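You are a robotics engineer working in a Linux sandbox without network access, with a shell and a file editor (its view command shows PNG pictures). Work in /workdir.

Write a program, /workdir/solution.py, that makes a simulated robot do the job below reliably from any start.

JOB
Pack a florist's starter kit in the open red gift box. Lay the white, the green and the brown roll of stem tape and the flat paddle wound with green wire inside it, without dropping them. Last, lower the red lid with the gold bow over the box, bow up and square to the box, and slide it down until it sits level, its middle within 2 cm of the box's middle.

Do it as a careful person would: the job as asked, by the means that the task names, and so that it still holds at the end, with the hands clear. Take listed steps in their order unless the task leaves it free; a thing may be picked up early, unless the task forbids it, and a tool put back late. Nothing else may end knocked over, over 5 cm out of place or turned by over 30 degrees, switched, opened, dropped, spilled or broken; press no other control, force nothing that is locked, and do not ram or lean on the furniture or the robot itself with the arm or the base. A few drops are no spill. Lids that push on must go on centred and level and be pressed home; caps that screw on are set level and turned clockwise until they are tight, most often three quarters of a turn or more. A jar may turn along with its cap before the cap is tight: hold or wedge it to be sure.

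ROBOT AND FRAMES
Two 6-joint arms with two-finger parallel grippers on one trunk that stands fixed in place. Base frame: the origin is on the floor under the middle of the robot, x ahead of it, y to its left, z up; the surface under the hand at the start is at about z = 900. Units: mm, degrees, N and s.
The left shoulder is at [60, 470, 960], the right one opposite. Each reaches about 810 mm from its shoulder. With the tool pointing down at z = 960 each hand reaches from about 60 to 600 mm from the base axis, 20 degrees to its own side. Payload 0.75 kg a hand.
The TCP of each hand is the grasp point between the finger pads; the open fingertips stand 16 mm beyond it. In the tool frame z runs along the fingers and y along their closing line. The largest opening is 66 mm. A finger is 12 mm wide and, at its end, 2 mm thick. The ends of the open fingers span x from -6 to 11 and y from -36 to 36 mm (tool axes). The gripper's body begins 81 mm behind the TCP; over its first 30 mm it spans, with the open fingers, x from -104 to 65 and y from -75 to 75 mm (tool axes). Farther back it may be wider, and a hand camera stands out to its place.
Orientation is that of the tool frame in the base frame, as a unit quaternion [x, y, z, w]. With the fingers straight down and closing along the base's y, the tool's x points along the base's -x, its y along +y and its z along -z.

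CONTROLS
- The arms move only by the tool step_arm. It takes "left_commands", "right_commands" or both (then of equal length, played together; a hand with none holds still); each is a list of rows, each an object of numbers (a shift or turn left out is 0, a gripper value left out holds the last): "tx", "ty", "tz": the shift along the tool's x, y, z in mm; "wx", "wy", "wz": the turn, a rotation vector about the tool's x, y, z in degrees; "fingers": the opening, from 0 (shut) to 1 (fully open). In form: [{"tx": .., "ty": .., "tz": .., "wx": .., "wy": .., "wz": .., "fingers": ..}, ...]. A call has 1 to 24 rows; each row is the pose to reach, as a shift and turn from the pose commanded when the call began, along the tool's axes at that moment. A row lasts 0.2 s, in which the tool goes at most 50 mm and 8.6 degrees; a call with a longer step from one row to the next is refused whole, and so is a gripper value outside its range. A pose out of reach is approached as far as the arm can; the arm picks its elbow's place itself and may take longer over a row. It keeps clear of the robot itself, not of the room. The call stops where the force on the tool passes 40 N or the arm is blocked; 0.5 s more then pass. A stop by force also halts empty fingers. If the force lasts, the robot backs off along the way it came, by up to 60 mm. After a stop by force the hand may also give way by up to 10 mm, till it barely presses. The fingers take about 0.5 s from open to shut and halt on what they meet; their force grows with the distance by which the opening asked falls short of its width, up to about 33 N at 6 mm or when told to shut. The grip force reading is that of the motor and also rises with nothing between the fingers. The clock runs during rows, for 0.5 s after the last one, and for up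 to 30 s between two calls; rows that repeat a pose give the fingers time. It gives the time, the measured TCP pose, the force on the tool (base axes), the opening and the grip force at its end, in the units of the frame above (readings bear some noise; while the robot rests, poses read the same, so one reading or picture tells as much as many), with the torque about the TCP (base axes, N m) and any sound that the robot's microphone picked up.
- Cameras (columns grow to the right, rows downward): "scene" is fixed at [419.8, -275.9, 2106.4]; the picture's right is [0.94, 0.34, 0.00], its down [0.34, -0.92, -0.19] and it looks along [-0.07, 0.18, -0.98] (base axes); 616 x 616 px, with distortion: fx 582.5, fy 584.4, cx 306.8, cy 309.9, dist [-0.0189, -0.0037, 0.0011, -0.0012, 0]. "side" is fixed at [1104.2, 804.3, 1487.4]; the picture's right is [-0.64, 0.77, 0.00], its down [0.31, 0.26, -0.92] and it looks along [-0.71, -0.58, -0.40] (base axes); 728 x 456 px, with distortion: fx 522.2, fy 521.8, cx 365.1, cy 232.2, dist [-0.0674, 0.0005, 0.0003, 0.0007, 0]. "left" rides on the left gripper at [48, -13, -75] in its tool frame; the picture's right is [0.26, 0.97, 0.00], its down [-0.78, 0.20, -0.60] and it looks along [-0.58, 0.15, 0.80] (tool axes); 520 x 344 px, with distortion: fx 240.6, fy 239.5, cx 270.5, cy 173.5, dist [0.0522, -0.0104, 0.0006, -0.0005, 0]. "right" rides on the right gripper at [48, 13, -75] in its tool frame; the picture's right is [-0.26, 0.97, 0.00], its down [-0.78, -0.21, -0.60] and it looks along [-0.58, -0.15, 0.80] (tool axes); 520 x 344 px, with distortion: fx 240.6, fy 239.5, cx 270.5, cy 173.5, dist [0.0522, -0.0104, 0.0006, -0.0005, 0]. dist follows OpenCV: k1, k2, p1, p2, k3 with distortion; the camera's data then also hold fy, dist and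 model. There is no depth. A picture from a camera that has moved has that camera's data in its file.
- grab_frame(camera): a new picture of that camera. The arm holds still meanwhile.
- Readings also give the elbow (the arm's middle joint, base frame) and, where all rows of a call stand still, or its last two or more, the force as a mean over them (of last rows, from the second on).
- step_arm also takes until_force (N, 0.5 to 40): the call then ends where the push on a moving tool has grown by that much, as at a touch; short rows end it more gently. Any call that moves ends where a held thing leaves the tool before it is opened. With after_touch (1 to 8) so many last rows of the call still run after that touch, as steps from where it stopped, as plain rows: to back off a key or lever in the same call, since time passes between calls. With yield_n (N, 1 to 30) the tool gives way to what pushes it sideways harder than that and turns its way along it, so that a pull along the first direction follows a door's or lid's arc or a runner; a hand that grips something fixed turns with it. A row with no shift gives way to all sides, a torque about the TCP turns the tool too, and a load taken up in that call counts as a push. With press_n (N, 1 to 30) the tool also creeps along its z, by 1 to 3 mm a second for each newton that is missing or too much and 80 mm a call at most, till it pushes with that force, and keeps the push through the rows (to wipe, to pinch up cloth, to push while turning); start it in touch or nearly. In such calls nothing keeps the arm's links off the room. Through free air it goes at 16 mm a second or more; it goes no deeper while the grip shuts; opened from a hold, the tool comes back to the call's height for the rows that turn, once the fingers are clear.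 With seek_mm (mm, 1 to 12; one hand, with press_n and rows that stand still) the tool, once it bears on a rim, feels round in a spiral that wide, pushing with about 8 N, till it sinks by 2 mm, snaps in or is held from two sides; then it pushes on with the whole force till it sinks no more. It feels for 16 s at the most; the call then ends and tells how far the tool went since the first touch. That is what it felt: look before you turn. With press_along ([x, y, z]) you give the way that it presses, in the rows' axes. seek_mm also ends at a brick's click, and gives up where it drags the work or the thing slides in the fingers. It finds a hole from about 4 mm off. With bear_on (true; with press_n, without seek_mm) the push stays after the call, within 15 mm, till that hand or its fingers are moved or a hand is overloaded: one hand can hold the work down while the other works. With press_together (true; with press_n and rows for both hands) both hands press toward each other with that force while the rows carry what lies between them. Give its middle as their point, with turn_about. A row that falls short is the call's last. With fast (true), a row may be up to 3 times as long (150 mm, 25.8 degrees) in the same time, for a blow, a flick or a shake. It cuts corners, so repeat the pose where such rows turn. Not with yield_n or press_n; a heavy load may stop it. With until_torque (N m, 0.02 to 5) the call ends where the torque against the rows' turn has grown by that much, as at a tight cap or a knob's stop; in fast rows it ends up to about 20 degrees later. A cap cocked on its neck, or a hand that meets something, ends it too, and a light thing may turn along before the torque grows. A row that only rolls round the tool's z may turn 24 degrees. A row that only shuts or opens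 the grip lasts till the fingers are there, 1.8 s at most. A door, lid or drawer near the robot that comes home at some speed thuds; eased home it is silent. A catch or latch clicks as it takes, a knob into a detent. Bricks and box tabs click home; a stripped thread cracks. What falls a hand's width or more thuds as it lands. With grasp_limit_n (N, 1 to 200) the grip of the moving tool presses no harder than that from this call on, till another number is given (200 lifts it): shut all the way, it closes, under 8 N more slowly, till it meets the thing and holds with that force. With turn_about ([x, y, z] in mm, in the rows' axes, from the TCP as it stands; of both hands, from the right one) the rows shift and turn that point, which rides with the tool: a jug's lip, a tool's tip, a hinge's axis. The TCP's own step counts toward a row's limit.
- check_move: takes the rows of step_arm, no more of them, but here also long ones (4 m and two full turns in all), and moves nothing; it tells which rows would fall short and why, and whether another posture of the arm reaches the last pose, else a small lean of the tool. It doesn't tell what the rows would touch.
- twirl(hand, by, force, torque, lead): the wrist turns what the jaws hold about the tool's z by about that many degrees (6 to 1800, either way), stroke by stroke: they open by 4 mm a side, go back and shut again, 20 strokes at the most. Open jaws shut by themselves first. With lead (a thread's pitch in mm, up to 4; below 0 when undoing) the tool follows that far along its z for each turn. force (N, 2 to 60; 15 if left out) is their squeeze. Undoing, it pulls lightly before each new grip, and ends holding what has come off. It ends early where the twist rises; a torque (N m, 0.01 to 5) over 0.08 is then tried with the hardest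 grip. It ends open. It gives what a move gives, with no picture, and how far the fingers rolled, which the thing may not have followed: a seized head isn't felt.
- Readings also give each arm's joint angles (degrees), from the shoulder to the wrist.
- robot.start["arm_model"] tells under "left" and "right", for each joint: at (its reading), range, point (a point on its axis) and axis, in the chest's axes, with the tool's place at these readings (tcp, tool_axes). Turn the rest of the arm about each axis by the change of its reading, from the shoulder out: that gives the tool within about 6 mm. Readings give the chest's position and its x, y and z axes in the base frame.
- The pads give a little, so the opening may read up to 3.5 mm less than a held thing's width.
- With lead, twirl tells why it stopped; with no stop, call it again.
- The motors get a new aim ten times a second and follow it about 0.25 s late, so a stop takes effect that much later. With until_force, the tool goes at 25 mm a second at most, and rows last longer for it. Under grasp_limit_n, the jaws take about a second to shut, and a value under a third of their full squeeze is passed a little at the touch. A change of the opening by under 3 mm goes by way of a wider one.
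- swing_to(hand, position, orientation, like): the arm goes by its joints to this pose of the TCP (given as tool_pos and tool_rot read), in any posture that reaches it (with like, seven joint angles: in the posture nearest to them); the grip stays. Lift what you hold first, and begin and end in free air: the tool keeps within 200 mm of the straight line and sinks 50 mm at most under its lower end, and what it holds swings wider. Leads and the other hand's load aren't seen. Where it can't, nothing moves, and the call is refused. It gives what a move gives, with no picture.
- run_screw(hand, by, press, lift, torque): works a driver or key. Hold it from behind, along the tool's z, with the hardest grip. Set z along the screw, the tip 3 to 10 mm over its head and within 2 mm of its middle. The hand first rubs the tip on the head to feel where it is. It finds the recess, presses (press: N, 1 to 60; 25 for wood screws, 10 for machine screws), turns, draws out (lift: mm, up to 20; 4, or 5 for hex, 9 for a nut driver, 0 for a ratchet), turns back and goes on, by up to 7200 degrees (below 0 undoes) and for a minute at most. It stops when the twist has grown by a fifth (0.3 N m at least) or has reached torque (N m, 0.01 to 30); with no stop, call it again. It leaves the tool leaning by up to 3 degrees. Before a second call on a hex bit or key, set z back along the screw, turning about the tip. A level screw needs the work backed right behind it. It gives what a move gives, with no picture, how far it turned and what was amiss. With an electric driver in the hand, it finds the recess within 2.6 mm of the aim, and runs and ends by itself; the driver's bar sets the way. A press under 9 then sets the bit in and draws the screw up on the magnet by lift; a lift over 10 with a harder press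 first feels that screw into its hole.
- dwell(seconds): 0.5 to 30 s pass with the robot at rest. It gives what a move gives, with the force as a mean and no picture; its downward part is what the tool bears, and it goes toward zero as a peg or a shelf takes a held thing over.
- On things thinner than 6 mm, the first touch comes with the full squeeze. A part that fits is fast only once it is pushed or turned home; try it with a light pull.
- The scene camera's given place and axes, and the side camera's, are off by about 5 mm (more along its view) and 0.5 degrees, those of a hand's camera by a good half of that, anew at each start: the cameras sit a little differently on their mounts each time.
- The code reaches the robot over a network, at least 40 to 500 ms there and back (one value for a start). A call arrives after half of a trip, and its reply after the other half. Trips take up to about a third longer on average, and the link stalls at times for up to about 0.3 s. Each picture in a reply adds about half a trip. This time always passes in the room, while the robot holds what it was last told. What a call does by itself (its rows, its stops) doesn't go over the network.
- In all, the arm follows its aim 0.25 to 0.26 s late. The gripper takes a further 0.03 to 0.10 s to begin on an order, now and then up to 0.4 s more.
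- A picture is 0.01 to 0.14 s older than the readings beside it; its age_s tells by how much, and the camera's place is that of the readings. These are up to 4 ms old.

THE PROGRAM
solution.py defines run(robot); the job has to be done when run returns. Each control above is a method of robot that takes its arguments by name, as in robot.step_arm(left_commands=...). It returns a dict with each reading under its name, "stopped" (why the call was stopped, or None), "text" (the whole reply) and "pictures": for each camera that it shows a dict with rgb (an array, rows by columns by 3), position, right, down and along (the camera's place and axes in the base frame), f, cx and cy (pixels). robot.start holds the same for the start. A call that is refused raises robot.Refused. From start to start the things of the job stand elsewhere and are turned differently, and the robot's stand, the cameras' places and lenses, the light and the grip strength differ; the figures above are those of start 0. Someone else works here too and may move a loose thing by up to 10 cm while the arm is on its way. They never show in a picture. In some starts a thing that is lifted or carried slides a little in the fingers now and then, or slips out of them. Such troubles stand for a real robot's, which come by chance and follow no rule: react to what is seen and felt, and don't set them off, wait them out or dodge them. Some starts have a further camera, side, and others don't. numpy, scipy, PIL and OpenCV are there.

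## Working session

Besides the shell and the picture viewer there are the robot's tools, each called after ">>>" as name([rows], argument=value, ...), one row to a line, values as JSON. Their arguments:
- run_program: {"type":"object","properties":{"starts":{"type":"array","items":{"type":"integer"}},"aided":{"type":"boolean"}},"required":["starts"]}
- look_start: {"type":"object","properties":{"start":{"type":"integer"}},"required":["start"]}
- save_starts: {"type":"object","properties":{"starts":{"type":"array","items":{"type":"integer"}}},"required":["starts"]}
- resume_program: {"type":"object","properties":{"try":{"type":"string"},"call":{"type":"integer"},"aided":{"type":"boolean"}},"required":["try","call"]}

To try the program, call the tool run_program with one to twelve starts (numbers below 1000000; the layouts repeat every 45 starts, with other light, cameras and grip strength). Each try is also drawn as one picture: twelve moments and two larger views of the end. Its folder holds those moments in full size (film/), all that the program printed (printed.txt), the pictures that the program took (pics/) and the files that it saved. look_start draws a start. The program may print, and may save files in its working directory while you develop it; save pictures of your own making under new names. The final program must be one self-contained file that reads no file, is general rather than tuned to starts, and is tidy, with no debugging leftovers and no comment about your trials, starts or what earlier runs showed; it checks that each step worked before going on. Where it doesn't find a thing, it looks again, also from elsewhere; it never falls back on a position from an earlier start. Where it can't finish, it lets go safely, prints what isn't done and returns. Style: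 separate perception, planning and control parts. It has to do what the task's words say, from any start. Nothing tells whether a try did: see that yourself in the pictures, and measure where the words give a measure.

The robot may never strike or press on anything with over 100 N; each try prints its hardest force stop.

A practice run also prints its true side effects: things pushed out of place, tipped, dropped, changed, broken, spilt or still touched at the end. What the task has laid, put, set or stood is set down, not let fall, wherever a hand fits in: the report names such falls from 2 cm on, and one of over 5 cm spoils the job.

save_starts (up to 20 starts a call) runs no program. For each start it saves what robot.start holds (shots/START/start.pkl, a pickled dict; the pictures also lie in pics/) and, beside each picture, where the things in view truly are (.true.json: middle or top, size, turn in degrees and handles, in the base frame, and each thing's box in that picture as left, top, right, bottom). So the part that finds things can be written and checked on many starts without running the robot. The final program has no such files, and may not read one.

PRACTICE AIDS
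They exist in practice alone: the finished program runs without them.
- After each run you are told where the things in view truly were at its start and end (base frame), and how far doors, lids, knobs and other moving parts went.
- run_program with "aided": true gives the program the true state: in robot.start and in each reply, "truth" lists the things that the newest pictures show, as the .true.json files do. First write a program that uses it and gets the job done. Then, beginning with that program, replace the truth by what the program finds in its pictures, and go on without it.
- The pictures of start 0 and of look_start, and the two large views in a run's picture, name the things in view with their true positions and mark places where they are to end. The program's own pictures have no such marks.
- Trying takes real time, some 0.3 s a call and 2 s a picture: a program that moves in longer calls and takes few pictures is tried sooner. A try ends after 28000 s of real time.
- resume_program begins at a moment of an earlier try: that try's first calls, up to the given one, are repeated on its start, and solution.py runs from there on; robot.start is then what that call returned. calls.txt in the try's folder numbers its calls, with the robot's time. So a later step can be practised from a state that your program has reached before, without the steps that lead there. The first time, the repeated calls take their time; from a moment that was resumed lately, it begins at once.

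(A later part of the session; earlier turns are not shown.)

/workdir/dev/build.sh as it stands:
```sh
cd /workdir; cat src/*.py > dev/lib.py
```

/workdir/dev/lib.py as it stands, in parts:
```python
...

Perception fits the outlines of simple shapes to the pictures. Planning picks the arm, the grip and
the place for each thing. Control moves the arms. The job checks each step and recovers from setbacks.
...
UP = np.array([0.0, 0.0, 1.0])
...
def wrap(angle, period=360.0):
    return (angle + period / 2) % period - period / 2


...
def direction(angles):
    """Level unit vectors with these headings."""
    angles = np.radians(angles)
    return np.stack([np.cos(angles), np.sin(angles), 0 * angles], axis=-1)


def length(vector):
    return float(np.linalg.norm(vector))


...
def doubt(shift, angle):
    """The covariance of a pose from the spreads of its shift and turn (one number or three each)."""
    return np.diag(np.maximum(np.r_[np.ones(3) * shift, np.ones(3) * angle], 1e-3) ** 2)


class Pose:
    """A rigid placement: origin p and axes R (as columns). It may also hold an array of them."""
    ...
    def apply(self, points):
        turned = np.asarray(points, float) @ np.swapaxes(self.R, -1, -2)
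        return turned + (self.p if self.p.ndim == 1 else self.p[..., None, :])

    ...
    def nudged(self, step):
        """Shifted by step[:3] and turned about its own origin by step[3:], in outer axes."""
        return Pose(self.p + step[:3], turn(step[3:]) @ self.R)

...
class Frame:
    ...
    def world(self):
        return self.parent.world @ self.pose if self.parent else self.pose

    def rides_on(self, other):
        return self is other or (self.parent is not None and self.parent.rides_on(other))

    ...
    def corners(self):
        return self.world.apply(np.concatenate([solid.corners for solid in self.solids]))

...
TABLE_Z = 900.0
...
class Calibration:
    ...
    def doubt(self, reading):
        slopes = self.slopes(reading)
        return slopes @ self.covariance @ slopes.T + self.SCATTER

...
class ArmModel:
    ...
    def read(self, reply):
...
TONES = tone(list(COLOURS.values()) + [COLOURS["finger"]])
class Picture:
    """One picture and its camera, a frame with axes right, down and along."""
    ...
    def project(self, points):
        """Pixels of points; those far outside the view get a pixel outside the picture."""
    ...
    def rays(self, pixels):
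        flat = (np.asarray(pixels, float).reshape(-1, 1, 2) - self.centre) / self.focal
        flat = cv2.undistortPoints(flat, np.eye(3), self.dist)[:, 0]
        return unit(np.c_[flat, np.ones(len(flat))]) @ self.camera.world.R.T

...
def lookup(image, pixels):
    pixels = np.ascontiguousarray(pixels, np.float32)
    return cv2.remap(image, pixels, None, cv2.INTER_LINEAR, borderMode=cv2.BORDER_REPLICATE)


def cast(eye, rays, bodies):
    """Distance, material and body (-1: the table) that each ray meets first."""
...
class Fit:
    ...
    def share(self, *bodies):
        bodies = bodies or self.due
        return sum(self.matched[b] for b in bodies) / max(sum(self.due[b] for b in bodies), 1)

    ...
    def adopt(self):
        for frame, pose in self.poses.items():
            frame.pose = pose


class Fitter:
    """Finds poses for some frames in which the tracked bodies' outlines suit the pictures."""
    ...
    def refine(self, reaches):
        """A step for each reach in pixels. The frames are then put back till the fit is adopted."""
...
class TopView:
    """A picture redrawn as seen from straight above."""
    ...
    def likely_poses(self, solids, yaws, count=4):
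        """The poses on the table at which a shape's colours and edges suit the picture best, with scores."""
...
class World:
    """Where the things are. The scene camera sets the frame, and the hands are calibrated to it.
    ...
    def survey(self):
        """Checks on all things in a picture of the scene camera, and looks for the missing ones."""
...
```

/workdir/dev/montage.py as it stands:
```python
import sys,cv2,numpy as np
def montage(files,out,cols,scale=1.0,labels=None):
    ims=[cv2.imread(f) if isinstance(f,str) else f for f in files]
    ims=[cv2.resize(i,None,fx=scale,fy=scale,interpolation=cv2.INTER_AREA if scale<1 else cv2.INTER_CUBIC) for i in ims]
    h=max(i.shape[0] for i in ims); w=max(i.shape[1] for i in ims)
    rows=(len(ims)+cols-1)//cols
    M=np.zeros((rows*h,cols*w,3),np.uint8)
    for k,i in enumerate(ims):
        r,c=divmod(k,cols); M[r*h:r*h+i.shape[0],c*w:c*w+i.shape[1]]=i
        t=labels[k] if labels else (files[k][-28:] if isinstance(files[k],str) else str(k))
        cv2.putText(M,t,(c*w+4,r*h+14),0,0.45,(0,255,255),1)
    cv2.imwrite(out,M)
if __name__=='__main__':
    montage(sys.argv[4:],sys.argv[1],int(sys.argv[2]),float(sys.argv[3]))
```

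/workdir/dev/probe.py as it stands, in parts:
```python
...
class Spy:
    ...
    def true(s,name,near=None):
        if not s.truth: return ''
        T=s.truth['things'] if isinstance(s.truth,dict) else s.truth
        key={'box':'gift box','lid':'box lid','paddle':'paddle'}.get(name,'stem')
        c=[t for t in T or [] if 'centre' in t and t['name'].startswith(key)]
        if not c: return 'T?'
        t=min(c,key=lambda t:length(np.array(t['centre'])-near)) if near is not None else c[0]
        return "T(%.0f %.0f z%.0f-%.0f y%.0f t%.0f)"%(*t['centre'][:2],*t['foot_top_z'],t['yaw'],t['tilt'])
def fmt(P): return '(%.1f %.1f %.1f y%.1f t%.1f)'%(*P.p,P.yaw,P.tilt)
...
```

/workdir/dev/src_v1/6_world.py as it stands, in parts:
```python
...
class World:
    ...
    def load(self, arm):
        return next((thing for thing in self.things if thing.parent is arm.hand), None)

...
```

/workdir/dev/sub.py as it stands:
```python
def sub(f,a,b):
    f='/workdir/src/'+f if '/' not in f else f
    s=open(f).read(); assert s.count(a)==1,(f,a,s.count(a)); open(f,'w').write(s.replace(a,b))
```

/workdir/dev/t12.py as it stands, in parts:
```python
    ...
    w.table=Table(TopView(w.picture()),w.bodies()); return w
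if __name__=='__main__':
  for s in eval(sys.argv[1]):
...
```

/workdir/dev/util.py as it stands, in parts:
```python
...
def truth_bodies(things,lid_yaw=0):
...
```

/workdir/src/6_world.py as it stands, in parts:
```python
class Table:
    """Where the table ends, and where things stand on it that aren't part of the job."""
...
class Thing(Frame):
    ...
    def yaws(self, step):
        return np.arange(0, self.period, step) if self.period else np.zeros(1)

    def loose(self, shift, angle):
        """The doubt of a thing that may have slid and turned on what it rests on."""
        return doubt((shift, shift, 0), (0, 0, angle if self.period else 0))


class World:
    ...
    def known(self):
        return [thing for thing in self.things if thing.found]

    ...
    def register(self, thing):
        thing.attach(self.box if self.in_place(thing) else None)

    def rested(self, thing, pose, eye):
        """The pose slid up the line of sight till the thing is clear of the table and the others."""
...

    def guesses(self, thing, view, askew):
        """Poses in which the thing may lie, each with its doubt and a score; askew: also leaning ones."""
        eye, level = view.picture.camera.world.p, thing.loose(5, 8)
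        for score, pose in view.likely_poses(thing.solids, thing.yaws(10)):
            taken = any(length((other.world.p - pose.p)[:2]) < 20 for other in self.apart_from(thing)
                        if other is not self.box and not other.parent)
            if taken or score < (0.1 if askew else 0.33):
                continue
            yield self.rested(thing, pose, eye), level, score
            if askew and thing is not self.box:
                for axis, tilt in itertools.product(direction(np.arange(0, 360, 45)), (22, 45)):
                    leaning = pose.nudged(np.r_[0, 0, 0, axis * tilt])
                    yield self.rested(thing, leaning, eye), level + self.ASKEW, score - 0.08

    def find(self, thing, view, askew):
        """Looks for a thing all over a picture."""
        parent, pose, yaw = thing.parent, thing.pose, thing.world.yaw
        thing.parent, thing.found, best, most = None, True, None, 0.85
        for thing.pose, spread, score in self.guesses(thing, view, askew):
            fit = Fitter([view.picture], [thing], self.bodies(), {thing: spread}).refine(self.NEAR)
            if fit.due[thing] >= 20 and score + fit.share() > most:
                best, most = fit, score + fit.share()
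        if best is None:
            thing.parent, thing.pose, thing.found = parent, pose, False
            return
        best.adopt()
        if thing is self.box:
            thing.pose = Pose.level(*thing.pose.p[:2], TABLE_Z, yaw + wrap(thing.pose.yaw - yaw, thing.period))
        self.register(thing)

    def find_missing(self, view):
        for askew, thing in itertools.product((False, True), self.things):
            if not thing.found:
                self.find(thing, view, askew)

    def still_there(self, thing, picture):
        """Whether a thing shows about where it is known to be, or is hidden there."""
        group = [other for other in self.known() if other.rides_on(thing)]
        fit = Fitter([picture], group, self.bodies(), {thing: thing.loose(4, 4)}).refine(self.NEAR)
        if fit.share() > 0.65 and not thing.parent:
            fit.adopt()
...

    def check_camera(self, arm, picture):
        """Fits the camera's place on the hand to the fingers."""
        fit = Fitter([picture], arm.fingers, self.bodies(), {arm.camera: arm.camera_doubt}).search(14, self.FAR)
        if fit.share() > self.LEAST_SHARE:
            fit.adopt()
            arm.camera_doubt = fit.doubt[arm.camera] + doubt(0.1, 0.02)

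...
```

```bash
cd /workdir; for s in 91 96; do echo == $s; grep -v "  miss\|PRINT" runs/017_start$s/log.txt | cut -c1-260 | awk '/FAULT/{c++} c>=2' | head -48; done
```

```text
== 91
[67] FAULT ('drop', 'brown', 2, 0.8) (332.6 194.0 926.8 y-44.6 t0.3)
[70] TROUBLE the left arm stopped short: the held thing left the tool
[71]   opening 0 0.0
[72]   opening 39 38.8
[75] survey brown(552.9 85.6 930.0 y-0.0 t0.0)T(562 79 z917-930 y135 t0)
[75] === PLAN paddle right lean 0 final False merit 3.6 end (325.0 -70.0 900.0 y120.0 t0.0) stretch 512 506 3s
[78] look box:330/335 lid:16/16 brown:0/24 paddle:145/154 c1 dh [1.3 1.6 -0.6 -0.0 0.1 0.0] paddle d[0.6 -0.3 0.0 0.0 -0.0 0.0] (308.9 -53.9 900.0 y34.2 t0.0) T(319 -61 z900-918 y35 t0)
[80] look box:204/204 lid:2/2 paddle:182/195 c0 dh [0.1 -0.1 -0.4 -0.1 -0.0 0.0] paddle d[0.2 0.2 -0.0 -0.0 0.0 -0.0] (309.1 -53.8 900.0 y34.2 t0.0) T(319 -61 z900-918 y35 t0)
[82] look box:178/178 paddle:203/217 c0 dh [-0.1 -0.1 -0.1 0.0 0.0 -0.0] paddle d[-0.2 -0.0 -0.0 -0.0 0.0 -0.0] (308.9 -53.8 900.0 y34.2 t0.0) T(319 -61 z900-918 y35 t0)
[84]   opening 0 49.2
[86] look box:157/157 paddle:161/206 c0 dh [-0.1 0.0 -0.1 -0.0 0.0 0.0] paddle d[0.0 0.1 -0.6 0.4 1.1 0.1] (309.4 -53.4 921.7 y34.0 t1.4) T(320 -60 z921-939 y34 t0) box d[0.1 -0.0 0.0 0.0 0.0 -0.0] (551.4 73.0 900.0 y17.0 t0.0) T(561 67 z900-972 y17 t0)
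[88] look box:82/82 paddle:172/206 c0 dh [0.0 0.0 -0.3 0.0 0.0 -0.1] paddle d[0.1 0.1 0.2 -0.7 0.2 0.2] (325.0 -68.6 1000.7 y119.6 t0.9) T(336 -76 z999-1020 y120 t1) box d[-0.0 -0.0 0.0 -0.0 0.0 0.2] (551.4 73.0 900.0 y17.1 t0.0) T(561 67 z900-972 y17 t0)
[91]   opening 64 64.4
[93] look box:30/30 paddle:159/175 c1 dh [-0.1 0.1 0.3 0.1 0.2 0.0] paddle d[0.7 -0.6 -0.0 -0.0 -0.0 0.3] (325.7 -70.6 900.0 y120.3 t0.0) T(337 -78 z900-918 y120 t0)
[97] survey
[97] === PLAN paddle left lean 32 final True merit 5.6 end (547.1 86.4 943.1 y-28.0 t0.0) stretch 523 552 0s
[100] look box:79/79 lid:113/117 paddle:93/93 c3 dh [1.2 -1.2 -0.8 0.0 -0.2 -0.1] paddle d[-0.4 0.5 0.0 -0.0 -0.0 -0.5] (325.4 -70.1 900.0 y-60.4 t0.0) T(337 -78 z900-918 y120 t0)
[102] look box:32/32 lid:94/101 paddle:14/129 c5 dh [0.0 0.0 0.0 0.0 0.0 0.0] paddle d[0.0 0.0 0.0 0.0 0.0 0.0] (325.4 -70.1 900.0 y-60.4 t0.0) T(331 -143 z900-918 y120 t0)
[102] TROUBLE the paddle isn't where it was expected
[106] survey paddle(319.5 -135.4 900.0 y120.0 t0.0)T(331 -143 z900-918 y120 t0)
[106] === PLAN paddle left lean 39 final True merit 5.1 end (549.2 79.7 943.1 y-58.0 t0.0) stretch 553 539 0s
[109] look lid:106/110 paddle:83/85 c1 dh [0.2 -0.4 -0.4 0.0 -0.1 -0.0] paddle d[0.4 0.0 0.0 -0.0 -0.0 -0.5] (319.9 -135.4 900.0 y-60.6 t0.0) T(331 -143 z900-918 y120 t0)
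[111] look lid:60/62 paddle:109/119 c1 dh [0.1 -0.2 -0.8 -0.0 -0.0 -0.1] paddle d[-1.0 0.4 0.0 0.0 0.0 0.4] (318.8 -135.0 900.0 y-60.2 t0.0) T(331 -143 z900-918 y120 t0)
[113] look lid:56/61 paddle:137/177 c1 dh [-0.2 -0.0 0.7 0.0 0.1 -0.0] paddle d[-0.1 -0.2 -0.0 0.0 0.0 -0.1] (318.7 -135.2 900.0 y-60.3 t0.0) T(331 -143 z900-918 y120 t0)
[115]   opening 0 49.3
[117] look lid:41/42 paddle:164/202 c0 dh [-0.1 -0.1 0.0 -0.0 0.0 -0.0] paddle d[-0.4 -0.0 0.4 0.6 -0.3 -0.3] (319.2 -135.2 923.0 y-60.1 t0.7) T(331 -143 z923-942 y121 t0) box d[0.0 0.0 0.0 0.0 0.0 0.0] (551.2 73.0 900.0 y17.0 t0.0) T(561 67 z900-972 y17 t0)
[119] look box:133/140 lid:25/25 brown:0/3 paddle:158/203 c1 dh [0.2 0.1 0.6 -0.0 -0.0 -0.0] paddle d[-0.2 -0.0 0.4 -0.3 -0.2 -0.2] (549.8 79.6 1001.8 y-57.4 t0.2) T(560 73 z1001-1020 y123 t1) box d[-0.0 -0.3 -0.0 -0.0 0.0 0.1] (551.2 72.8 900.0 y17.2 t0.0) T(
[122]   opening 64 64.3
[124] look box:212/237 lid:37/37 brown:1/29 paddle:81/87 c20 dh [0.3 0.6 0.1 0.0 0.2 0.1] paddle d[11.9 -21.4 -14.0 0.0 0.5 -9.7] (566.9 62.5 929.1 y-67.5 t0.5) T(576 56 z930-948 y113 t0)
[124] TROUBLE the paddle isn't where it was expected
[128] survey
[128] === PLAN paddle None 0s
[128] === PULL paddle None 1s
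[128] TROUBLE the paddle is out of reach
[129] survey
[129] === PLAN paddle None 0s
[129] === PULL paddle None 0s
[129] TROUBLE the paddle is out of reach
[130] survey
[130] === PLAN paddle None 0s
[130] === PULL paddle None 0s
[130] TROUBLE the paddle is out of reach
[131] survey
[131] === PLAN paddle None 0s
[131] === PULL paddle None 0s
[131] TROUBLE the paddle is out of reach
[132] survey
[132] === PLAN paddle None 0s
== 96
[89] FAULT ('drop', 'green', 3, 0.1) (528.5 -47.7 1001.3 y4.4 t0.6)
[92] TROUBLE the right arm stopped short: the held thing left the tool
[93]   opening 0 0.0
[94]   opening 39 38.9
[98] survey green(527.5 -51.3 917.0 y-0.0 t0.0)T(519 -51 z917-930 y-106 t0)
[98] === PLAN brown roll right lean 32 final True merit 4.8 end (526.0 -45.5 930.1 y5.3 t0.0) stretch 521 547 3s
[101] look brown:87/98 c2 dh [0.5 -0.5 0.1 0.3 -0.1 -0.0] brown d[-1.9 2.1 -0.0 -0.0 -0.0 0.0] (309.6 10.2 900.0 y120.0 t0.0) T(302 6 z900-913 y31 t0)
[103] look brown:172/188 c1 dh [0.1 0.1 -0.5 0.1 -0.2 -0.1] brown d[0.3 -0.8 0.0 -0.0 0.0 -0.0] (309.9 9.4 900.0 y120.0 t0.0) T(302 6 z900-913 y31 t0)
[105] look brown:165/178 c0 dh [0.1 -0.0 0.3 0.1 0.0 0.0] brown d[-0.4 0.1 -0.0 -0.0 -0.0 -0.0] (309.5 9.5 900.0 y120.0 t0.0) T(302 6 z900-913 y31 t0)
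[107]   opening 0 23.2
[109] look brown:132/159 c1 dh [0.0 0.0 0.0 0.0 0.0 0.0] brown d[0.7 -1.0 -0.7 0.1 0.2 -0.1] (309.9 9.3 924.6 y120.5 t0.6) T(303 6 z925-938 y34 t0) box d[0.0 0.0 0.0 0.0 0.0 0.0] (546.9 -43.6 900.0 y5.3 t0.0) T(539 -44 z900-972 y-174 t0)
[112] look box:149/152 lid:36/43 green:29/29 brown:147/164 c4 dh [-0.6 0.1 0.7 0.2 -0.2 0.2] brown d[-0.1 -0.1 0.5 1.0 -1.6 0.9] (525.6 -44.8 1002.4 y4.2 t1.8) T(517 -46 z1001-1016 y-82 t1) box d[0.5 -0.3 -0.0 -0.0 0.0 -0.4] (547.4 -43.8 900.0 y4.9 t0.0) T(539
[115]   opening 39 38.8
[117] look box:133/145 lid:25/39 green:15/15 brown:153/155 c2 dh [0.3 -0.6 -0.5 0.0 -0.0 0.3] brown d[1.2 0.2 0.0 -0.0 0.0 -0.0] (527.7 -45.3 930.1 y4.9 t0.0) T(519 -45 z930-943 y-81 t0)
[121] survey
[121] === PLAN paddle right lean 0 final False merit 3.4 end (325.0 0.0 900.0 y135.0 t0.0) stretch 370 556 5s
[123] look lid:120/125 paddle:124/131 c3 dh [3.2 -0.3 0.7 -0.1 0.0 -0.2] paddle d[0.1 -0.9 0.0 -0.0 0.0 0.1] (351.9 -297.1 900.0 y-43.6 t0.0) T(345 -299 z900-918 y-43 t0)
[125] look lid:84/99 paddle:169/173 c1 dh [0.7 -0.4 -0.4 -0.1 0.2 -0.1] paddle d[0.6 -0.2 0.0 0.0 0.0 -0.1] (352.5 -297.3 900.0 y-43.7 t0.0) T(345 -299 z900-918 y-43 t0)
[127] look lid:64/64 paddle:191/196 c1 dh [0.2 -0.3 -0.1 -0.1 -0.2 -0.1] paddle d[0.4 -0.5 -0.0 0.0 0.0 -0.3] (352.9 -297.8 900.0 y-44.0 t0.0) T(345 -299 z900-918 y-43 t0)
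[129]   opening 0 49.2
[131] look lid:55/66 paddle:158/181 c1 dh [0.2 -0.0 0.1 -0.1 0.1 0.1] paddle d[-0.1 0.9 -0.2 0.1 0.9 0.4] (354.2 -296.7 924.3 y-44.3 t1.1) T(346 -298 z924-942 y-43 t0) box d[0.0 0.0 0.0 0.0 0.0 0.0] (546.9 -43.5 900.0 y5.3 t0.0) T(539 -44 z900-972 y-174 t0)
[134] look paddle:131/182 c0 dh [0.0 0.0 0.0 0.0 0.0 0.0] paddle d[0.2 0.2 0.0 -0.1 0.6 -0.2] (325.4 -0.1 1002.4 y135.2 t3.3) T(319 -3 z1000-1024 y136 t3) box d[0.0 0.0 0.0 0.0 0.0 0.0] (546.9 -43.5 900.0 y5.3 t0.0) T(539 -44 z900-972 y-174 t0)
[137]   opening 64 63.5
[139] look paddle:141/154 c1 dh [0.0 -0.1 0.9 0.0 0.0 -0.0] paddle d[0.7 0.2 -0.0 -0.0 -0.0 0.2] (325.7 0.2 900.0 y135.2 t0.0) T(320 -3 z900-918 y136 t0)
[143] survey paddle(328.6 -0.8 900.0 y135.4 t0.0)T(320 -3 z900-918 y136 t0)
[143] === PLAN paddle right lean 32 final True merit 5.5 end (532.9 -44.8 943.2 y50.3 t0.0) stretch 536 550 0s
[146] look paddle:87/91 c4 dh [0.3 -0.1 1.3 -0.0 -0.0 0.0] paddle d[-3.3 1.2 -0.0 0.0 0.0 -1.3] (325.3 0.4 900.0 y134.1 t0.0) T(320 -3 z900-918 y136 t0)
[148] look paddle:118/132 c1 dh [0.2 -0.1 -0.5 -0.1 -0.0 -0.0] paddle d[-0.7 0.6 0.0 0.0 0.0 0.6] (324.6 1.0 900.0 y134.7 t0.0) T(320 -3 z900-918 y136 t0)
[150] look paddle:127/158 c4 dh [-0.2 0.3 -1.0 -0.3 -0.4 -0.0] paddle d[1.5 -1.7 0.0 0.0 0.0 0.3] (326.1 -0.7 900.0 y135.0 t0.0) T(320 -3 z900-918 y136 t0)
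[152]   opening 0 49.1
[154] look paddle:161/196 c1 dh [0.0 0.0 0.0 0.0 0.0 0.0] paddle d[-0.1 -0.6 -1.2 -0.7 0.2 0.1] (328.0 -0.6 922.4 y135.4 t1.0) T(321 -2 z921-940 y136 t0) box d[0.0 0.0 0.0 0.0 0.0 0.0] (546.8 -43.5 900.0 y5.3 t0.0) T(539 -44 z900-972 y-174 t0)
[156] look box:152/159 paddle:177/196 c3 dh [-0.5 0.6 -0.3 0.2 0.3 0.1] paddle d[0.3 -1.0 -0.2 2.0 0.4 0.4] (534.1 -45.2 999.9 y49.1 t1.4) T(527 -46 z998-1018 y50 t1) box d[0.3 -0.4 0.0 -0.0 -0.0 -0.2] (547.2 -43.9 900.0 y5.2 t0.0) T(539 -44 z900-972 y-174 t0)
[159]   opening 64 64.2
[161] look box:185/260 brown:0/12 paddle:100/114 c2 dh [0.1 -0.2 0.2 0.2 0.0 0.2] paddle d[1.3 -1.3 0.0 0.0 -0.0 0.4] (534.7 -46.4 943.2 y50.5 t0.0) T(527 -46 z943-961 y51 t0)
[165] survey
[165] === PLAN lid right lean 0 final False merit 3.4 end (465.0 -280.0 900.0 y45.0 t0.0) stretch 536 482 2s
[168] look box:13/14 lid:331/334 c6 dh [-0.2 -1.2 1.6 -0.0 0.2 -0.0] lid d[1.3 -1.0 -0.0 -0.0 -0.0 -0.2] (536.1 -301.5 900.0 y14.5 t0.0) T(529 -301 z900-952 y15 t0)
[170] look lid:347/351 c1 dh [-0.0 -0.0 -0.0 0.2 0.2 0.0] lid d[-0.0 0.3 0.0 -0.0 -0.0 -0.0] (536.1 -301.2 900.0 y14.4 t0.0) T(529 -301 z900-952 y15 t0)
[172] look lid:345/350 c0 dh [0.0 0.0 0.3 -0.1 0.0 -0.0] lid d[-0.1 -0.0 -0.0 0.0 -0.0 -0.1] (536.0 -301.2 900.0 y14.4 t0.0) T(529 -301 z900-952 y15 t0)
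[174]   opening 0 15.0
[176] look lid:240/246 c1 dh [0.0 0.0 0.0 0.0 0.0 0.0] lid d[0.2 -0.6 -1.1 -0.0 -0.0 -1.1] (535.9 -301.6 925.6 y15.3 t0.0) T(529 -301 z925-977 y16 t0) box d[0.0 0.0 0.0 0.0 0.0 0.0] (547.1 -43.5 900.0 y5.3 t0.0) T(539 -44 z900-972 y-174 t0)
[176] FAULT ('box', 'lid', 2, (-20, 25, 0, 0, 0, -6)) (535.9 -301.6 925.6 y15.3 t0.0)
[178] look lid:244/246 c0 dh [0.0 0.0 0.0 0.0 0.0 0.0] lid d[0.1 -0.0 0.1 0.0 0.1 -0.2] (465.6 -278.8 1002.5 y44.8 t0.1) T(459 -280 z1002-1055 y46 t0) box d[0.0 0.0 0.0 0.0 0.0 0.0] (527.1 -18.5 900.0 y-0.7 t0.0) T(539 -44 z900-972 y-174 t0)
[181]   opening 42 41.8
[183] look box:0/139 lid:345/353 c1 dh [-0.2 0.0 0.1 0.1 -0.1 0.1] lid d[-1.3 1.6 -0.0 -0.0 0.0 0.8] (463.7 -278.4 900.0 y45.8 t0.0) T(457 -280 z900-952 y47 t0)
[186] survey box(547.3 -41.8 900.0 y5.3 t0.0)T(539 -44 z900-972 y-174 t0) white(528.5 -41.5 903.5 y5.2 t0.0)T(519 -43 z904-917 y0 t0) green(527.9 -49.5 917.0 y-0.0 t0.0)T(519 -51 z917-930 y-106 t0) brown(527.6 -43.4 930.1 y5.3 t0.0)T(518 -44 z930-943 y-81 t0) 
[186] === PLAN paddle None 0s
[186] === PULL paddle None 0s
```

```bash
cd /workdir; grep -v "  miss\|PRINT" runs/017_start96/log.txt | grep "^\[186\] survey"; grep -v "  miss\|PRINT" runs/017_start92/log.txt | cut -c1-400 | awk '/FAULT/{c++} c>=2' | grep -v " look " | head -30; python - <<'E'
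import cv2,glob,numpy as np
def crop(f,c,r=110):
    im=cv2.imread(f); x,y=c; return cv2.resize(im[max(y-r,0):y+r,max(x-r,0):x+r],(440,440),interpolation=cv2.INTER_CUBIC)
import sys; sys.path.insert(0,'dev')
from util import *
out=[]
for d,n in(('017_start91',75),('017_start91',128),('017_start96',186),('017_start92',None),('017_start96',165),('017_start91',97)):
    fs=sorted(glob.glob(f'runs/{d}/st/*survey.pkl')); f=[x for x in fs if n is None or int(x.split('/')[-1][:3])==n][-1]
    b,fr,tr=pickle.load(open(f,'rb')); w=pickle.loads(b)[0]; pic=Picture(fr[0]['pictures']['scene'],w.scene_camera)
    c=(pic.project(w.box.world.p+40*UP)*1.5).astype(int); out.append(crop(f.replace('/st/','/an/').replace('.pkl','.jpg'),c))
cv2.imwrite('v/a.png',np.vstack([np.hstack(out[:3]),np.hstack(out[3:])]))
E
```

```text
[186] survey box(547.3 -41.8 900.0 y5.3 t0.0)T(539 -44 z900-972 y-174 t0) white(528.5 -41.5 903.5 y5.2 t0.0)T(519 -43 z904-917 y0 t0) green(527.9 -49.5 917.0 y-0.0 t0.0)T(519 -51 z917-930 y-106 t0) brown(527.6 -43.4 930.1 y5.3 t0.0)T(518 -44 z930-943 y-81 t0) paddle(532.0 -48.9 900.0 y50.7 t0.0)T(527 -46 z943-961 y51 t0)
[114] FAULT ('drop', 'paddle', 3, 0.2) (543.8 15.1 999.7 y32.0 t1.2)
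[117] TROUBLE the right arm stopped short: the held thing left the tool
[118]   opening 0 0.0
[119]   opening 64 63.8
[123] survey paddle(540.9 7.4 930.0 y32.1 t0.0)T(529 7 z943-961 y32 t0)
[123] === PLAN lid right lean 55 final True merit 4.5 end (549.5 -3.2 972.1 y16.7 t0.0) stretch 412 550 2s
[131]   opening 0 15.3
[136] FAULT ('drop', 'lid', 3, 0.5) (545.4 -11.8 1018.9 y16.2 t6.5)
[139] TROUBLE the right arm stopped short: the held thing left the tool
[140]   opening 0 0.0
[141]   opening 42 42.3
[144] survey box LOSTT(538 -8 z900-972 y107 t0) lid(544.7 -40.2 900.0 y18.3 t0.0)T(530 -22 z941-1050 y-164 t14)
[164] TROUBLE the box can't be found
[165] survey box LOSTT(538 -8 z900-972 y107 t0)
[185] TROUBLE the box can't be found
[186] survey box LOSTT(538 -8 z900-972 y107 t0)
[206] TROUBLE the box can't be found
[207] survey box LOSTT(538 -8 z900-972 y107 t0)
[227] TROUBLE the box can't be found
[228] survey box LOSTT(538 -8 z900-972 y107 t0)
[248] TROUBLE the box can't be found
[249] survey box LOSTT(538 -8 z900-972 y107 t0)
[269] TROUBLE the box can't be found
[270] survey box LOSTT(538 -8 z900-972 y107 t0)
[290] TROUBLE the box can't be found
[291] survey box LOSTT(538 -8 z900-972 y107 t0)
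[311] TROUBLE the box can't be found
[312] survey box LOSTT(538 -8 z900-972 y107 t0)
[332] TROUBLE the box can't be found
[333] survey box LOSTT(538 -8 z900-972 y107 t0)
```

View /workdir/v/a.png

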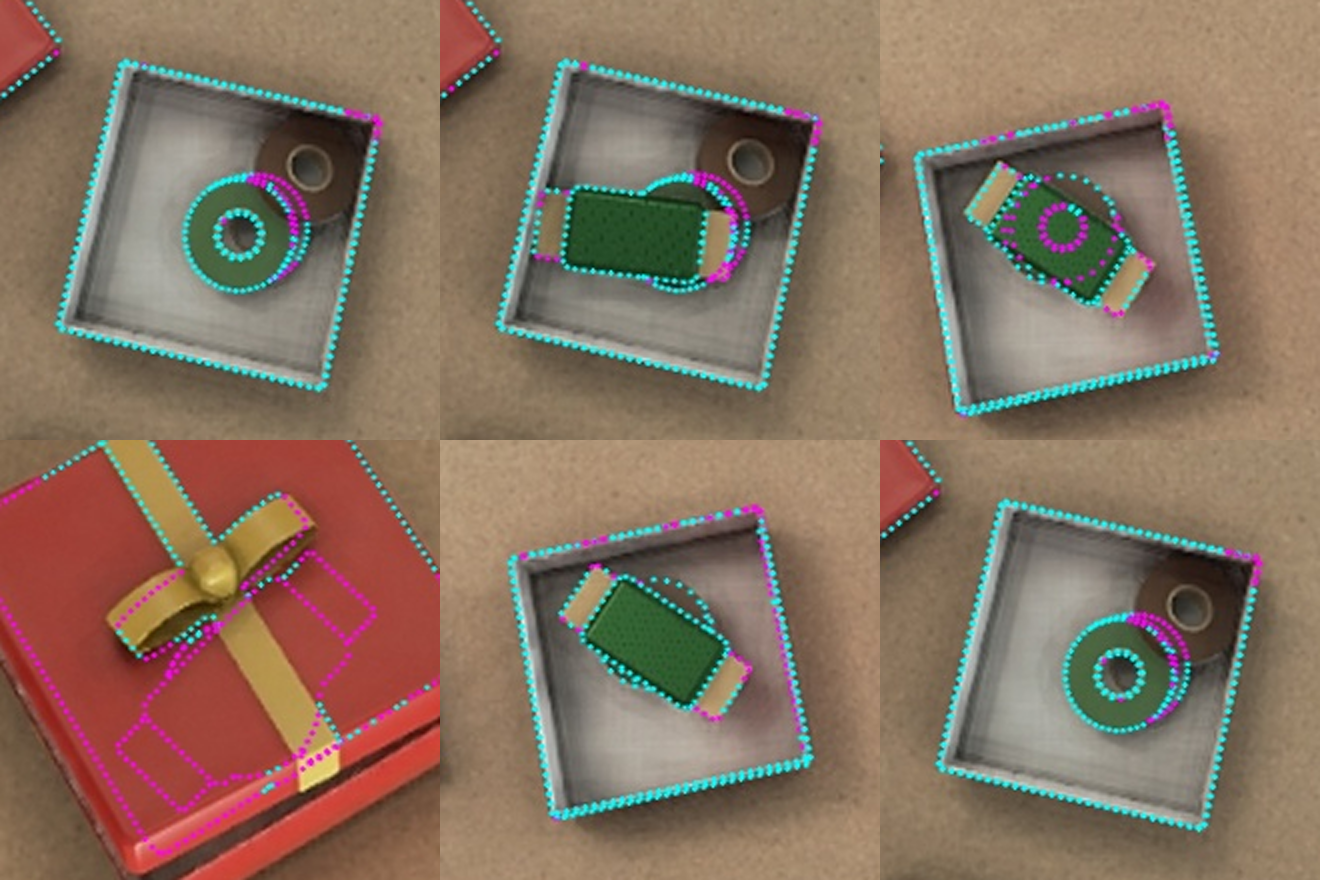

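```bash
cd /workdir/dev; cp -r ../src src_v2; python - <<'E'
from sub import sub
s=open('/workdir/src/6_world.py').read()
a=s.index('    def guesses(self'); b=s.index('    def check_camera(')
new='''    def guesses(self, thing, view, askew):
        """Poses in which the thing may lie, each with its doubt and a score; askew: also leaning ones."""
        eye, level = view.picture.camera.world.p, thing.loose(5, 8)
        for score, pose in view.likely_poses(thing.solids, thing.yaws(10)):
            if score < (0.1 if askew else 0.33):
                continue
            yield self.rested(thing, pose, eye), level, score
            if askew and thing is not self.box:
                for axis, tilt in itertools.product(direction(np.arange(0, 360, 45)), (22, 45)):
                    leaning = pose.nudged(np.r_[0, 0, 0, axis * tilt])
                    yield self.rested(thing, leaning, eye), level + self.ASKEW, score - 0.08

    def contradicted(self, thing, view):
        """Whether the hues where a thing should show rather suit what would be seen without it."""
        picture, bodies = view.picture, self.bodies()
        pixels = picture.project(thing.world.apply(0.85 * thing.foot + thing.solids[0].corners.max(axis=0) * UP))
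        hues = (lookup(picture.tone, pixels[None])[0] - view.cast_of_light)[:, 1:]
        due = [TONES[cast(picture.camera.world.p, picture.rays(pixels), some)[1], 1:]
               for some in (bodies, [body for body in bodies if body is not thing])]
        with_it, without_it = np.linalg.norm(hues - due, axis=-1)
        return np.median(with_it - without_it) > 0.08

    def find(self, thing, view, askew):
        """Looks for a thing all over a picture, and tells whether it was there."""
        before, yaw = (thing.parent, thing.pose, thing.found), thing.world.yaw
        thing.parent, thing.found, best, most = None, True, None, 0.85
        for thing.pose, spread, score in self.guesses(thing, view, askew):
            if not self.contradicted(thing, view):
                fit = Fitter([view.picture], [thing], self.bodies(), {thing: spread}).refine(self.NEAR)
                if fit.due[thing] >= 20 and score + fit.share() > most:
                    best, most = fit, score + fit.share()
        if best is None:
            thing.parent, thing.pose, thing.found = before
            return False
        best.adopt()
        if thing is self.box:
            thing.pose = Pose.level(*thing.pose.p[:2], TABLE_Z, yaw + wrap(thing.pose.yaw - yaw, thing.period))
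        self.register(thing)
        return True

    def find_missing(self, view):
        if not self.box.found:
            self.find(self.box, view, True)
        for askew, thing in itertools.product((False, True), self.kit + [self.lid]):
            if not thing.found:
                self.find(thing, view, askew)

    def still_there(self, thing, picture):
        """Whether a thing shows about where it is known to be, or is hidden there."""
        group = [other for other in self.known() if other.rides_on(thing)]
        fit = Fitter([picture], group, self.bodies(), {thing: thing.loose(4, 4)}).refine(self.NEAR)
        if fit.share() > 0.65 and not thing.parent:
            fit.adopt()
        return fit.share() > 0.65 or sum(fit.due.values()) < 40

    def covered(self, thing):
        """Whether it is no wonder that a thing doesn't show: it is packed, or is the box under the lid."""
        if thing is self.box:
            return self.lid.found and length((self.lid.world.p - thing.pose.p)[:2]) < 130
        return thing in self.kit and thing.parent is self.box

    def survey(self):
        """Looks for the missing things in a picture of the scene camera, and checks on all."""
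        picture = self.picture()
        view = TopView(picture)
        if self.box.found and not self.still_there(self.box, picture):
            self.find(self.box, view, True)
        self.find_missing(view)
        for thing in self.known():
            if self.still_there(thing, picture) or any(self.find(thing, view, askew) for askew in (False, True)):
                self.register(thing)
            else:
                thing.found = self.covered(thing)
        if self.table is None and self.known():
            doubts = {thing: thing.loose(30, 10) for thing in self.known()}
            doubts[self.scene_camera] = doubt((5, 5, 9), 0.5)
            Fitter([picture], self.known(), self.bodies(), doubts).refine(self.NEAR).adopt()
        self.table = Table(view, self.bodies())

'''
open('/workdir/src/6_world.py','w').write(s[:a]+new+s[b:])
E
sh build.sh
cat > t20.py <<'E'
"""replay surveys of given runs with the current code"""
from probe import *
import glob
class Fake:
    def __init__(s,fr): s.fr=list(fr)
    def grab_frame(s,camera): return s.fr.pop(0)
def tr(truth,name,near):
    R=Spy.__new__(Spy); R.truth=truth; return R.true(name,near)
def replay(f):
    b,fr,truth=pickle.load(open(f,'rb')); w=pickle.loads(b)[0]; w.robot=Fake(fr); w.table=None if not w.known() else 1
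    before={t:(t.world,t.found) for t in w.things}; t0=time.time(); w.survey()
    print(f.split('runs/')[1],'%.0fs'%(time.time()-t0),*[f"{t.name.split()[0]}{'*' if t.parent else ''}{fmt(t.world) if t.found else ' LOST'}{tr(truth,t.name,t.world.p)}" for t in w.things if not t.found or not before[t][1] or length(before[t][0].p-t.world.p)>2.5])
    return w,Picture(fr[0]['pictures']['scene'],w.scene_camera)
if __name__=='__main__':
    for f in sys.argv[1:]: replay(f)
E
R=/workdir/runs; python t20.py $R/017_start91/st/075_survey.pkl $R/017_start91/st/128_survey.pkl $R/017_start96/st/186_survey.pkl $R/017_start92/st/123_survey.pkl $R/017_start92/st/144_survey.pkl; grep -A6 FAULT $R/017_start9[0156]/log.txt | grep survey | cut -c1-250
```

```text
017_start91/st/075_survey.pkl 4s brown*(492.6 103.7 926.6 y-0.8 t23.1)T(509 96 z902-948 y154 t28)
017_start91/st/128_survey.pkl 1s
017_start96/st/186_survey.pkl 3s box(547.1 -43.5 900.0 y5.3 t0.0)T(539 -44 z900-972 y-174 t0) white*(528.3 -43.2 903.5 y5.3 t0.0)T(519 -43 z904-917 y0 t0) green*(527.7 -51.2 917.0 y0.0 t0.0)T(519 -51 z917-930 y-106 t0) brown*(527.4 -45.1 930.1 y5.3 t0.0)T(518 -44 z930-943 y-81 t0) paddle*(534.6 -46.0 943.2 y50.7 t0.0)T(527 -46 z943-961 y51 t0)
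017_start92/st/123_survey.pkl 3s paddle*(540.0 10.6 943.0 y32.2 t0.0)T(529 7 z943-961 y32 t0)
017_start92/st/144_survey.pkl 7s lid(541.5 -16.5 972.5 y16.7 t0.0)T(530 -22 z941-1050 y-164 t14)
/workdir/runs/017_start90/log.txt-[40] survey white(629.3 289.6 900.0 y0.0 t0.0)T(634 281 z900-913 y-29 t0)
/workdir/runs/017_start90/log.txt-[80] survey green(514.5 173.5 900.0 y0.0 t0.0)T(516 166 z900-913 y-16 t0)
/workdir/runs/017_start90/log.txt-[141] survey paddle(388.1 -86.0 900.0 y73.5 t0.0)T(389 -91 z900-918 y-107 t0)
/workdir/runs/017_start90/log.txt-[180] survey lid(528.2 -306.7 900.0 y147.1 t0.0)T(527 -318 z900-952 y-33 t0)
/workdir/runs/017_start91/log.txt-[34] survey white(545.0 91.7 903.5 y-0.0 t0.0)T(555 86 z904-917 y178 t0)
/workdir/runs/017_start91/log.txt-[75] survey brown(552.9 85.6 930.0 y-0.0 t0.0)T(562 79 z917-930 y135 t0)
/workdir/runs/017_start95/log.txt-[73] survey brown(435.9 110.9 900.0 y0.0 t0.0)T(427 112 z900-913 y-16 t0)
/workdir/runs/017_start95/log.txt-[114] survey box(562.4 123.4 900.0 y-23.0 t0.0)T(553 123 z900-972 y67 t0) white(542.0 121.4 903.5 y-23.0 t0.0)T(531 118 z904-917 y-179 t0) green(542.4 119.4 916.6 y-23.0 t0.0)T(532 116 z917-930 y108 t0) brown(541.2 1
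/workdir/runs/017_start95/log.txt-[169] survey lid(487.2 -100.3 900.0 y108.4 t0.0)T(477 -101 z900-952 y-72 t0)
/workdir/runs/017_start96/log.txt-[32] survey white(486.3 82.3 900.0 y-0.0 t0.0)T(477 82 z900-913 y46 t0)
/workdir/runs/017_start96/log.txt-[98] survey green(527.5 -51.3 917.0 y-0.0 t0.0)T(519 -51 z917-930 y-106 t0)
```

```bash
cd /workdir/dev; cat > t21.py <<'E'
from t20 import *
import copy
files=[sorted(glob.glob(d+'/st/*survey.pkl'))[0] for d in sorted(glob.glob('/workdir/runs/01[2-7]_*'))]
files=files[int(sys.argv[1])::2]
for f in files:
    b,fr,truth=pickle.load(open(f,'rb')); data=fr[0]['pictures']['scene']
    rb=Fake(fr); rb.start={'pictures':{'scene':data}}; w=World(rb,[]); w.survey()
    T=truth['things'] if isinstance(truth,dict) else truth; tb=truth_bodies(T)
    err=[length((t.world.p-tb[t.name.split()[0]].pose.p)) if t.found and t.name.split()[0] in tb else -1 for t in w.things]
    ph=[]; pic=Picture(data,w.scene_camera)
    for t in w.things:
        px=pic.project(t.corners()); m=np.zeros(data['rgb'].shape[:2],np.uint8); cv2.fillConvexPoly(m,cv2.convexHull(np.int32(px)),1); m=cv2.dilate(m,np.ones((13,13)))
        d=dict(data,rgb=cv2.inpaint(np.ascontiguousarray(data['rgb']),m,5,cv2.INPAINT_TELEA)); keep=t.pose; t.found=False
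        w.find_missing(TopView(Picture(d,w.scene_camera)))
        if t.found: ph.append(t.name+fmt(t.world))
        t.pose,t.found,t.parent=keep,True,None
    print(f.split('/')[3],v(err),'PHANTOMS' if ph else '',*ph,flush=True)
E
export OMP_NUM_THREADS=1 OPENBLAS_NUM_THREADS=1; (python t21.py 0 > /tmp/a0 2>&1 &  python t21.py 1 > /tmp/a1 2>&1; wait); cat /tmp/a0 /tmp/a1
```

```text
Traceback (most recent call last):
  File "/workdir/dev/t21.py", line 3, in <module>
    files=[sorted(glob.glob(d+'/st/*survey.pkl'))[0] for d in sorted(glob.glob('/workdir/runs/01[2-7]_*'))]
           ~~~~~~~~~~~~~~~~~~~~~~~~~~~~~~~~~~~~~~^^^
IndexError: list index out of range
Traceback (most recent call last):
  File "/workdir/dev/t21.py", line 3, in <module>
    files=[sorted(glob.glob(d+'/st/*survey.pkl'))[0] for d in sorted(glob.glob('/workdir/runs/01[2-7]_*'))]
           ~~~~~~~~~~~~~~~~~~~~~~~~~~~~~~~~~~~~~~^^^
IndexError: list index out of range
```

```bash
cd /workdir/dev; sed -i "s#glob.glob('/workdir/runs/01\[2-7\]_\*')#glob.glob('/workdir/runs/01[23467]_*')#" t21.py; export OMP_NUM_THREADS=1 OPENBLAS_NUM_THREADS=1; (timeout 560 python t21.py 0 > /tmp/a0 2>&1 &  timeout 560 python t21.py 1 > /tmp/a1 2>&1; wait); cat /tmp/a0 /tmp/a1
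```

```text
012_start1 [11.2 9.1 12.8 14.0 13.3 12.0] 
012_start4 [14.0 15.7 15.9 14.1 13.4 14.3] 
012_start6 [0.5 2.4 2.2 3.1 2.8 2.5] 
013_start10 [4.1 5.8 5.0 3.8 4.6 4.5] 
013_start12 [10.2 9.4 12.2 14.3 12.5 12.0] 
013_start14 [1.8 2.1 3.3 1.2 1.8 1.0] 
013_start16 [3.5 5.3 3.3 4.0 4.2 4.3] 
013_start8 [5.6 7.8 1.0 7.0 8.1 9.3] 
014_start18 [8.3 8.6 5.6 7.6 8.7 9.7] 
016_start65 [15.4 17.3 14.1 12.8 14.7 16.4] 
016_start67 [4.1 3.6 4.1 5.0 4.7 5.9] 
016_start69 [16.9 17.6 17.8 19.5 20.3 18.5] 
016_start71 [5.6 3.5 5.9 6.3 5.4 4.8] 
016_start73 [12.3 15.6 10.1 10.7 12.6 13.9] 
017_start90 [8.0 10.6 8.8 5.4 3.9 5.7] 
017_start92 [12.0 12.9 11.9 11.1 12.3 12.5] 
017_start95 [9.7 10.3 7.0 8.7 9.3 10.6] 
012_start2 [8.0 8.1 9.4 8.4 8.4 7.8] 
012_start5 [13.7 12.3 15.1 16.6 15.4 14.5] 
012_start7 [14.8 15.9 13.2 13.3 14.0 15.2] 
013_start11 [7.9 9.5 6.1 7.5 8.4 9.0] 
013_start13 [15.2 13.9 15.8 17.6 17.5 16.2] 
013_start15 [8.7 9.0 8.7 9.6 9.0 9.9] 
013_start17 [10.3 9.9 11.4 10.8 9.9 9.6] 
013_start9 [7.8 8.6 7.8 6.7 7.9 8.6] 
014_start3 [10.5 11.0 10.2 7.9 8.3 7.8] 
016_start66 [4.8 5.6 4.3 2.4 3.0 3.7] 
016_start68 [9.3 9.3 9.7 11.6 11.3 11.4] 
016_start70 [17.9 17.4 17.7 18.3 17.6 18.5] 
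016_start72 [12.2 14.0 11.4 10.6 11.9 13.0] 
016_start74 [6.8 8.8 8.2 8.1 7.6 8.0] 
017_start91 [11.5 13.2 10.5 10.7 11.5 13.0] 
017_start94 [8.8 11.1 7.1 5.2 7.5 10.3] 
017_start96 [7.9 5.8 9.3 10.2 9.8 7.3] 
```

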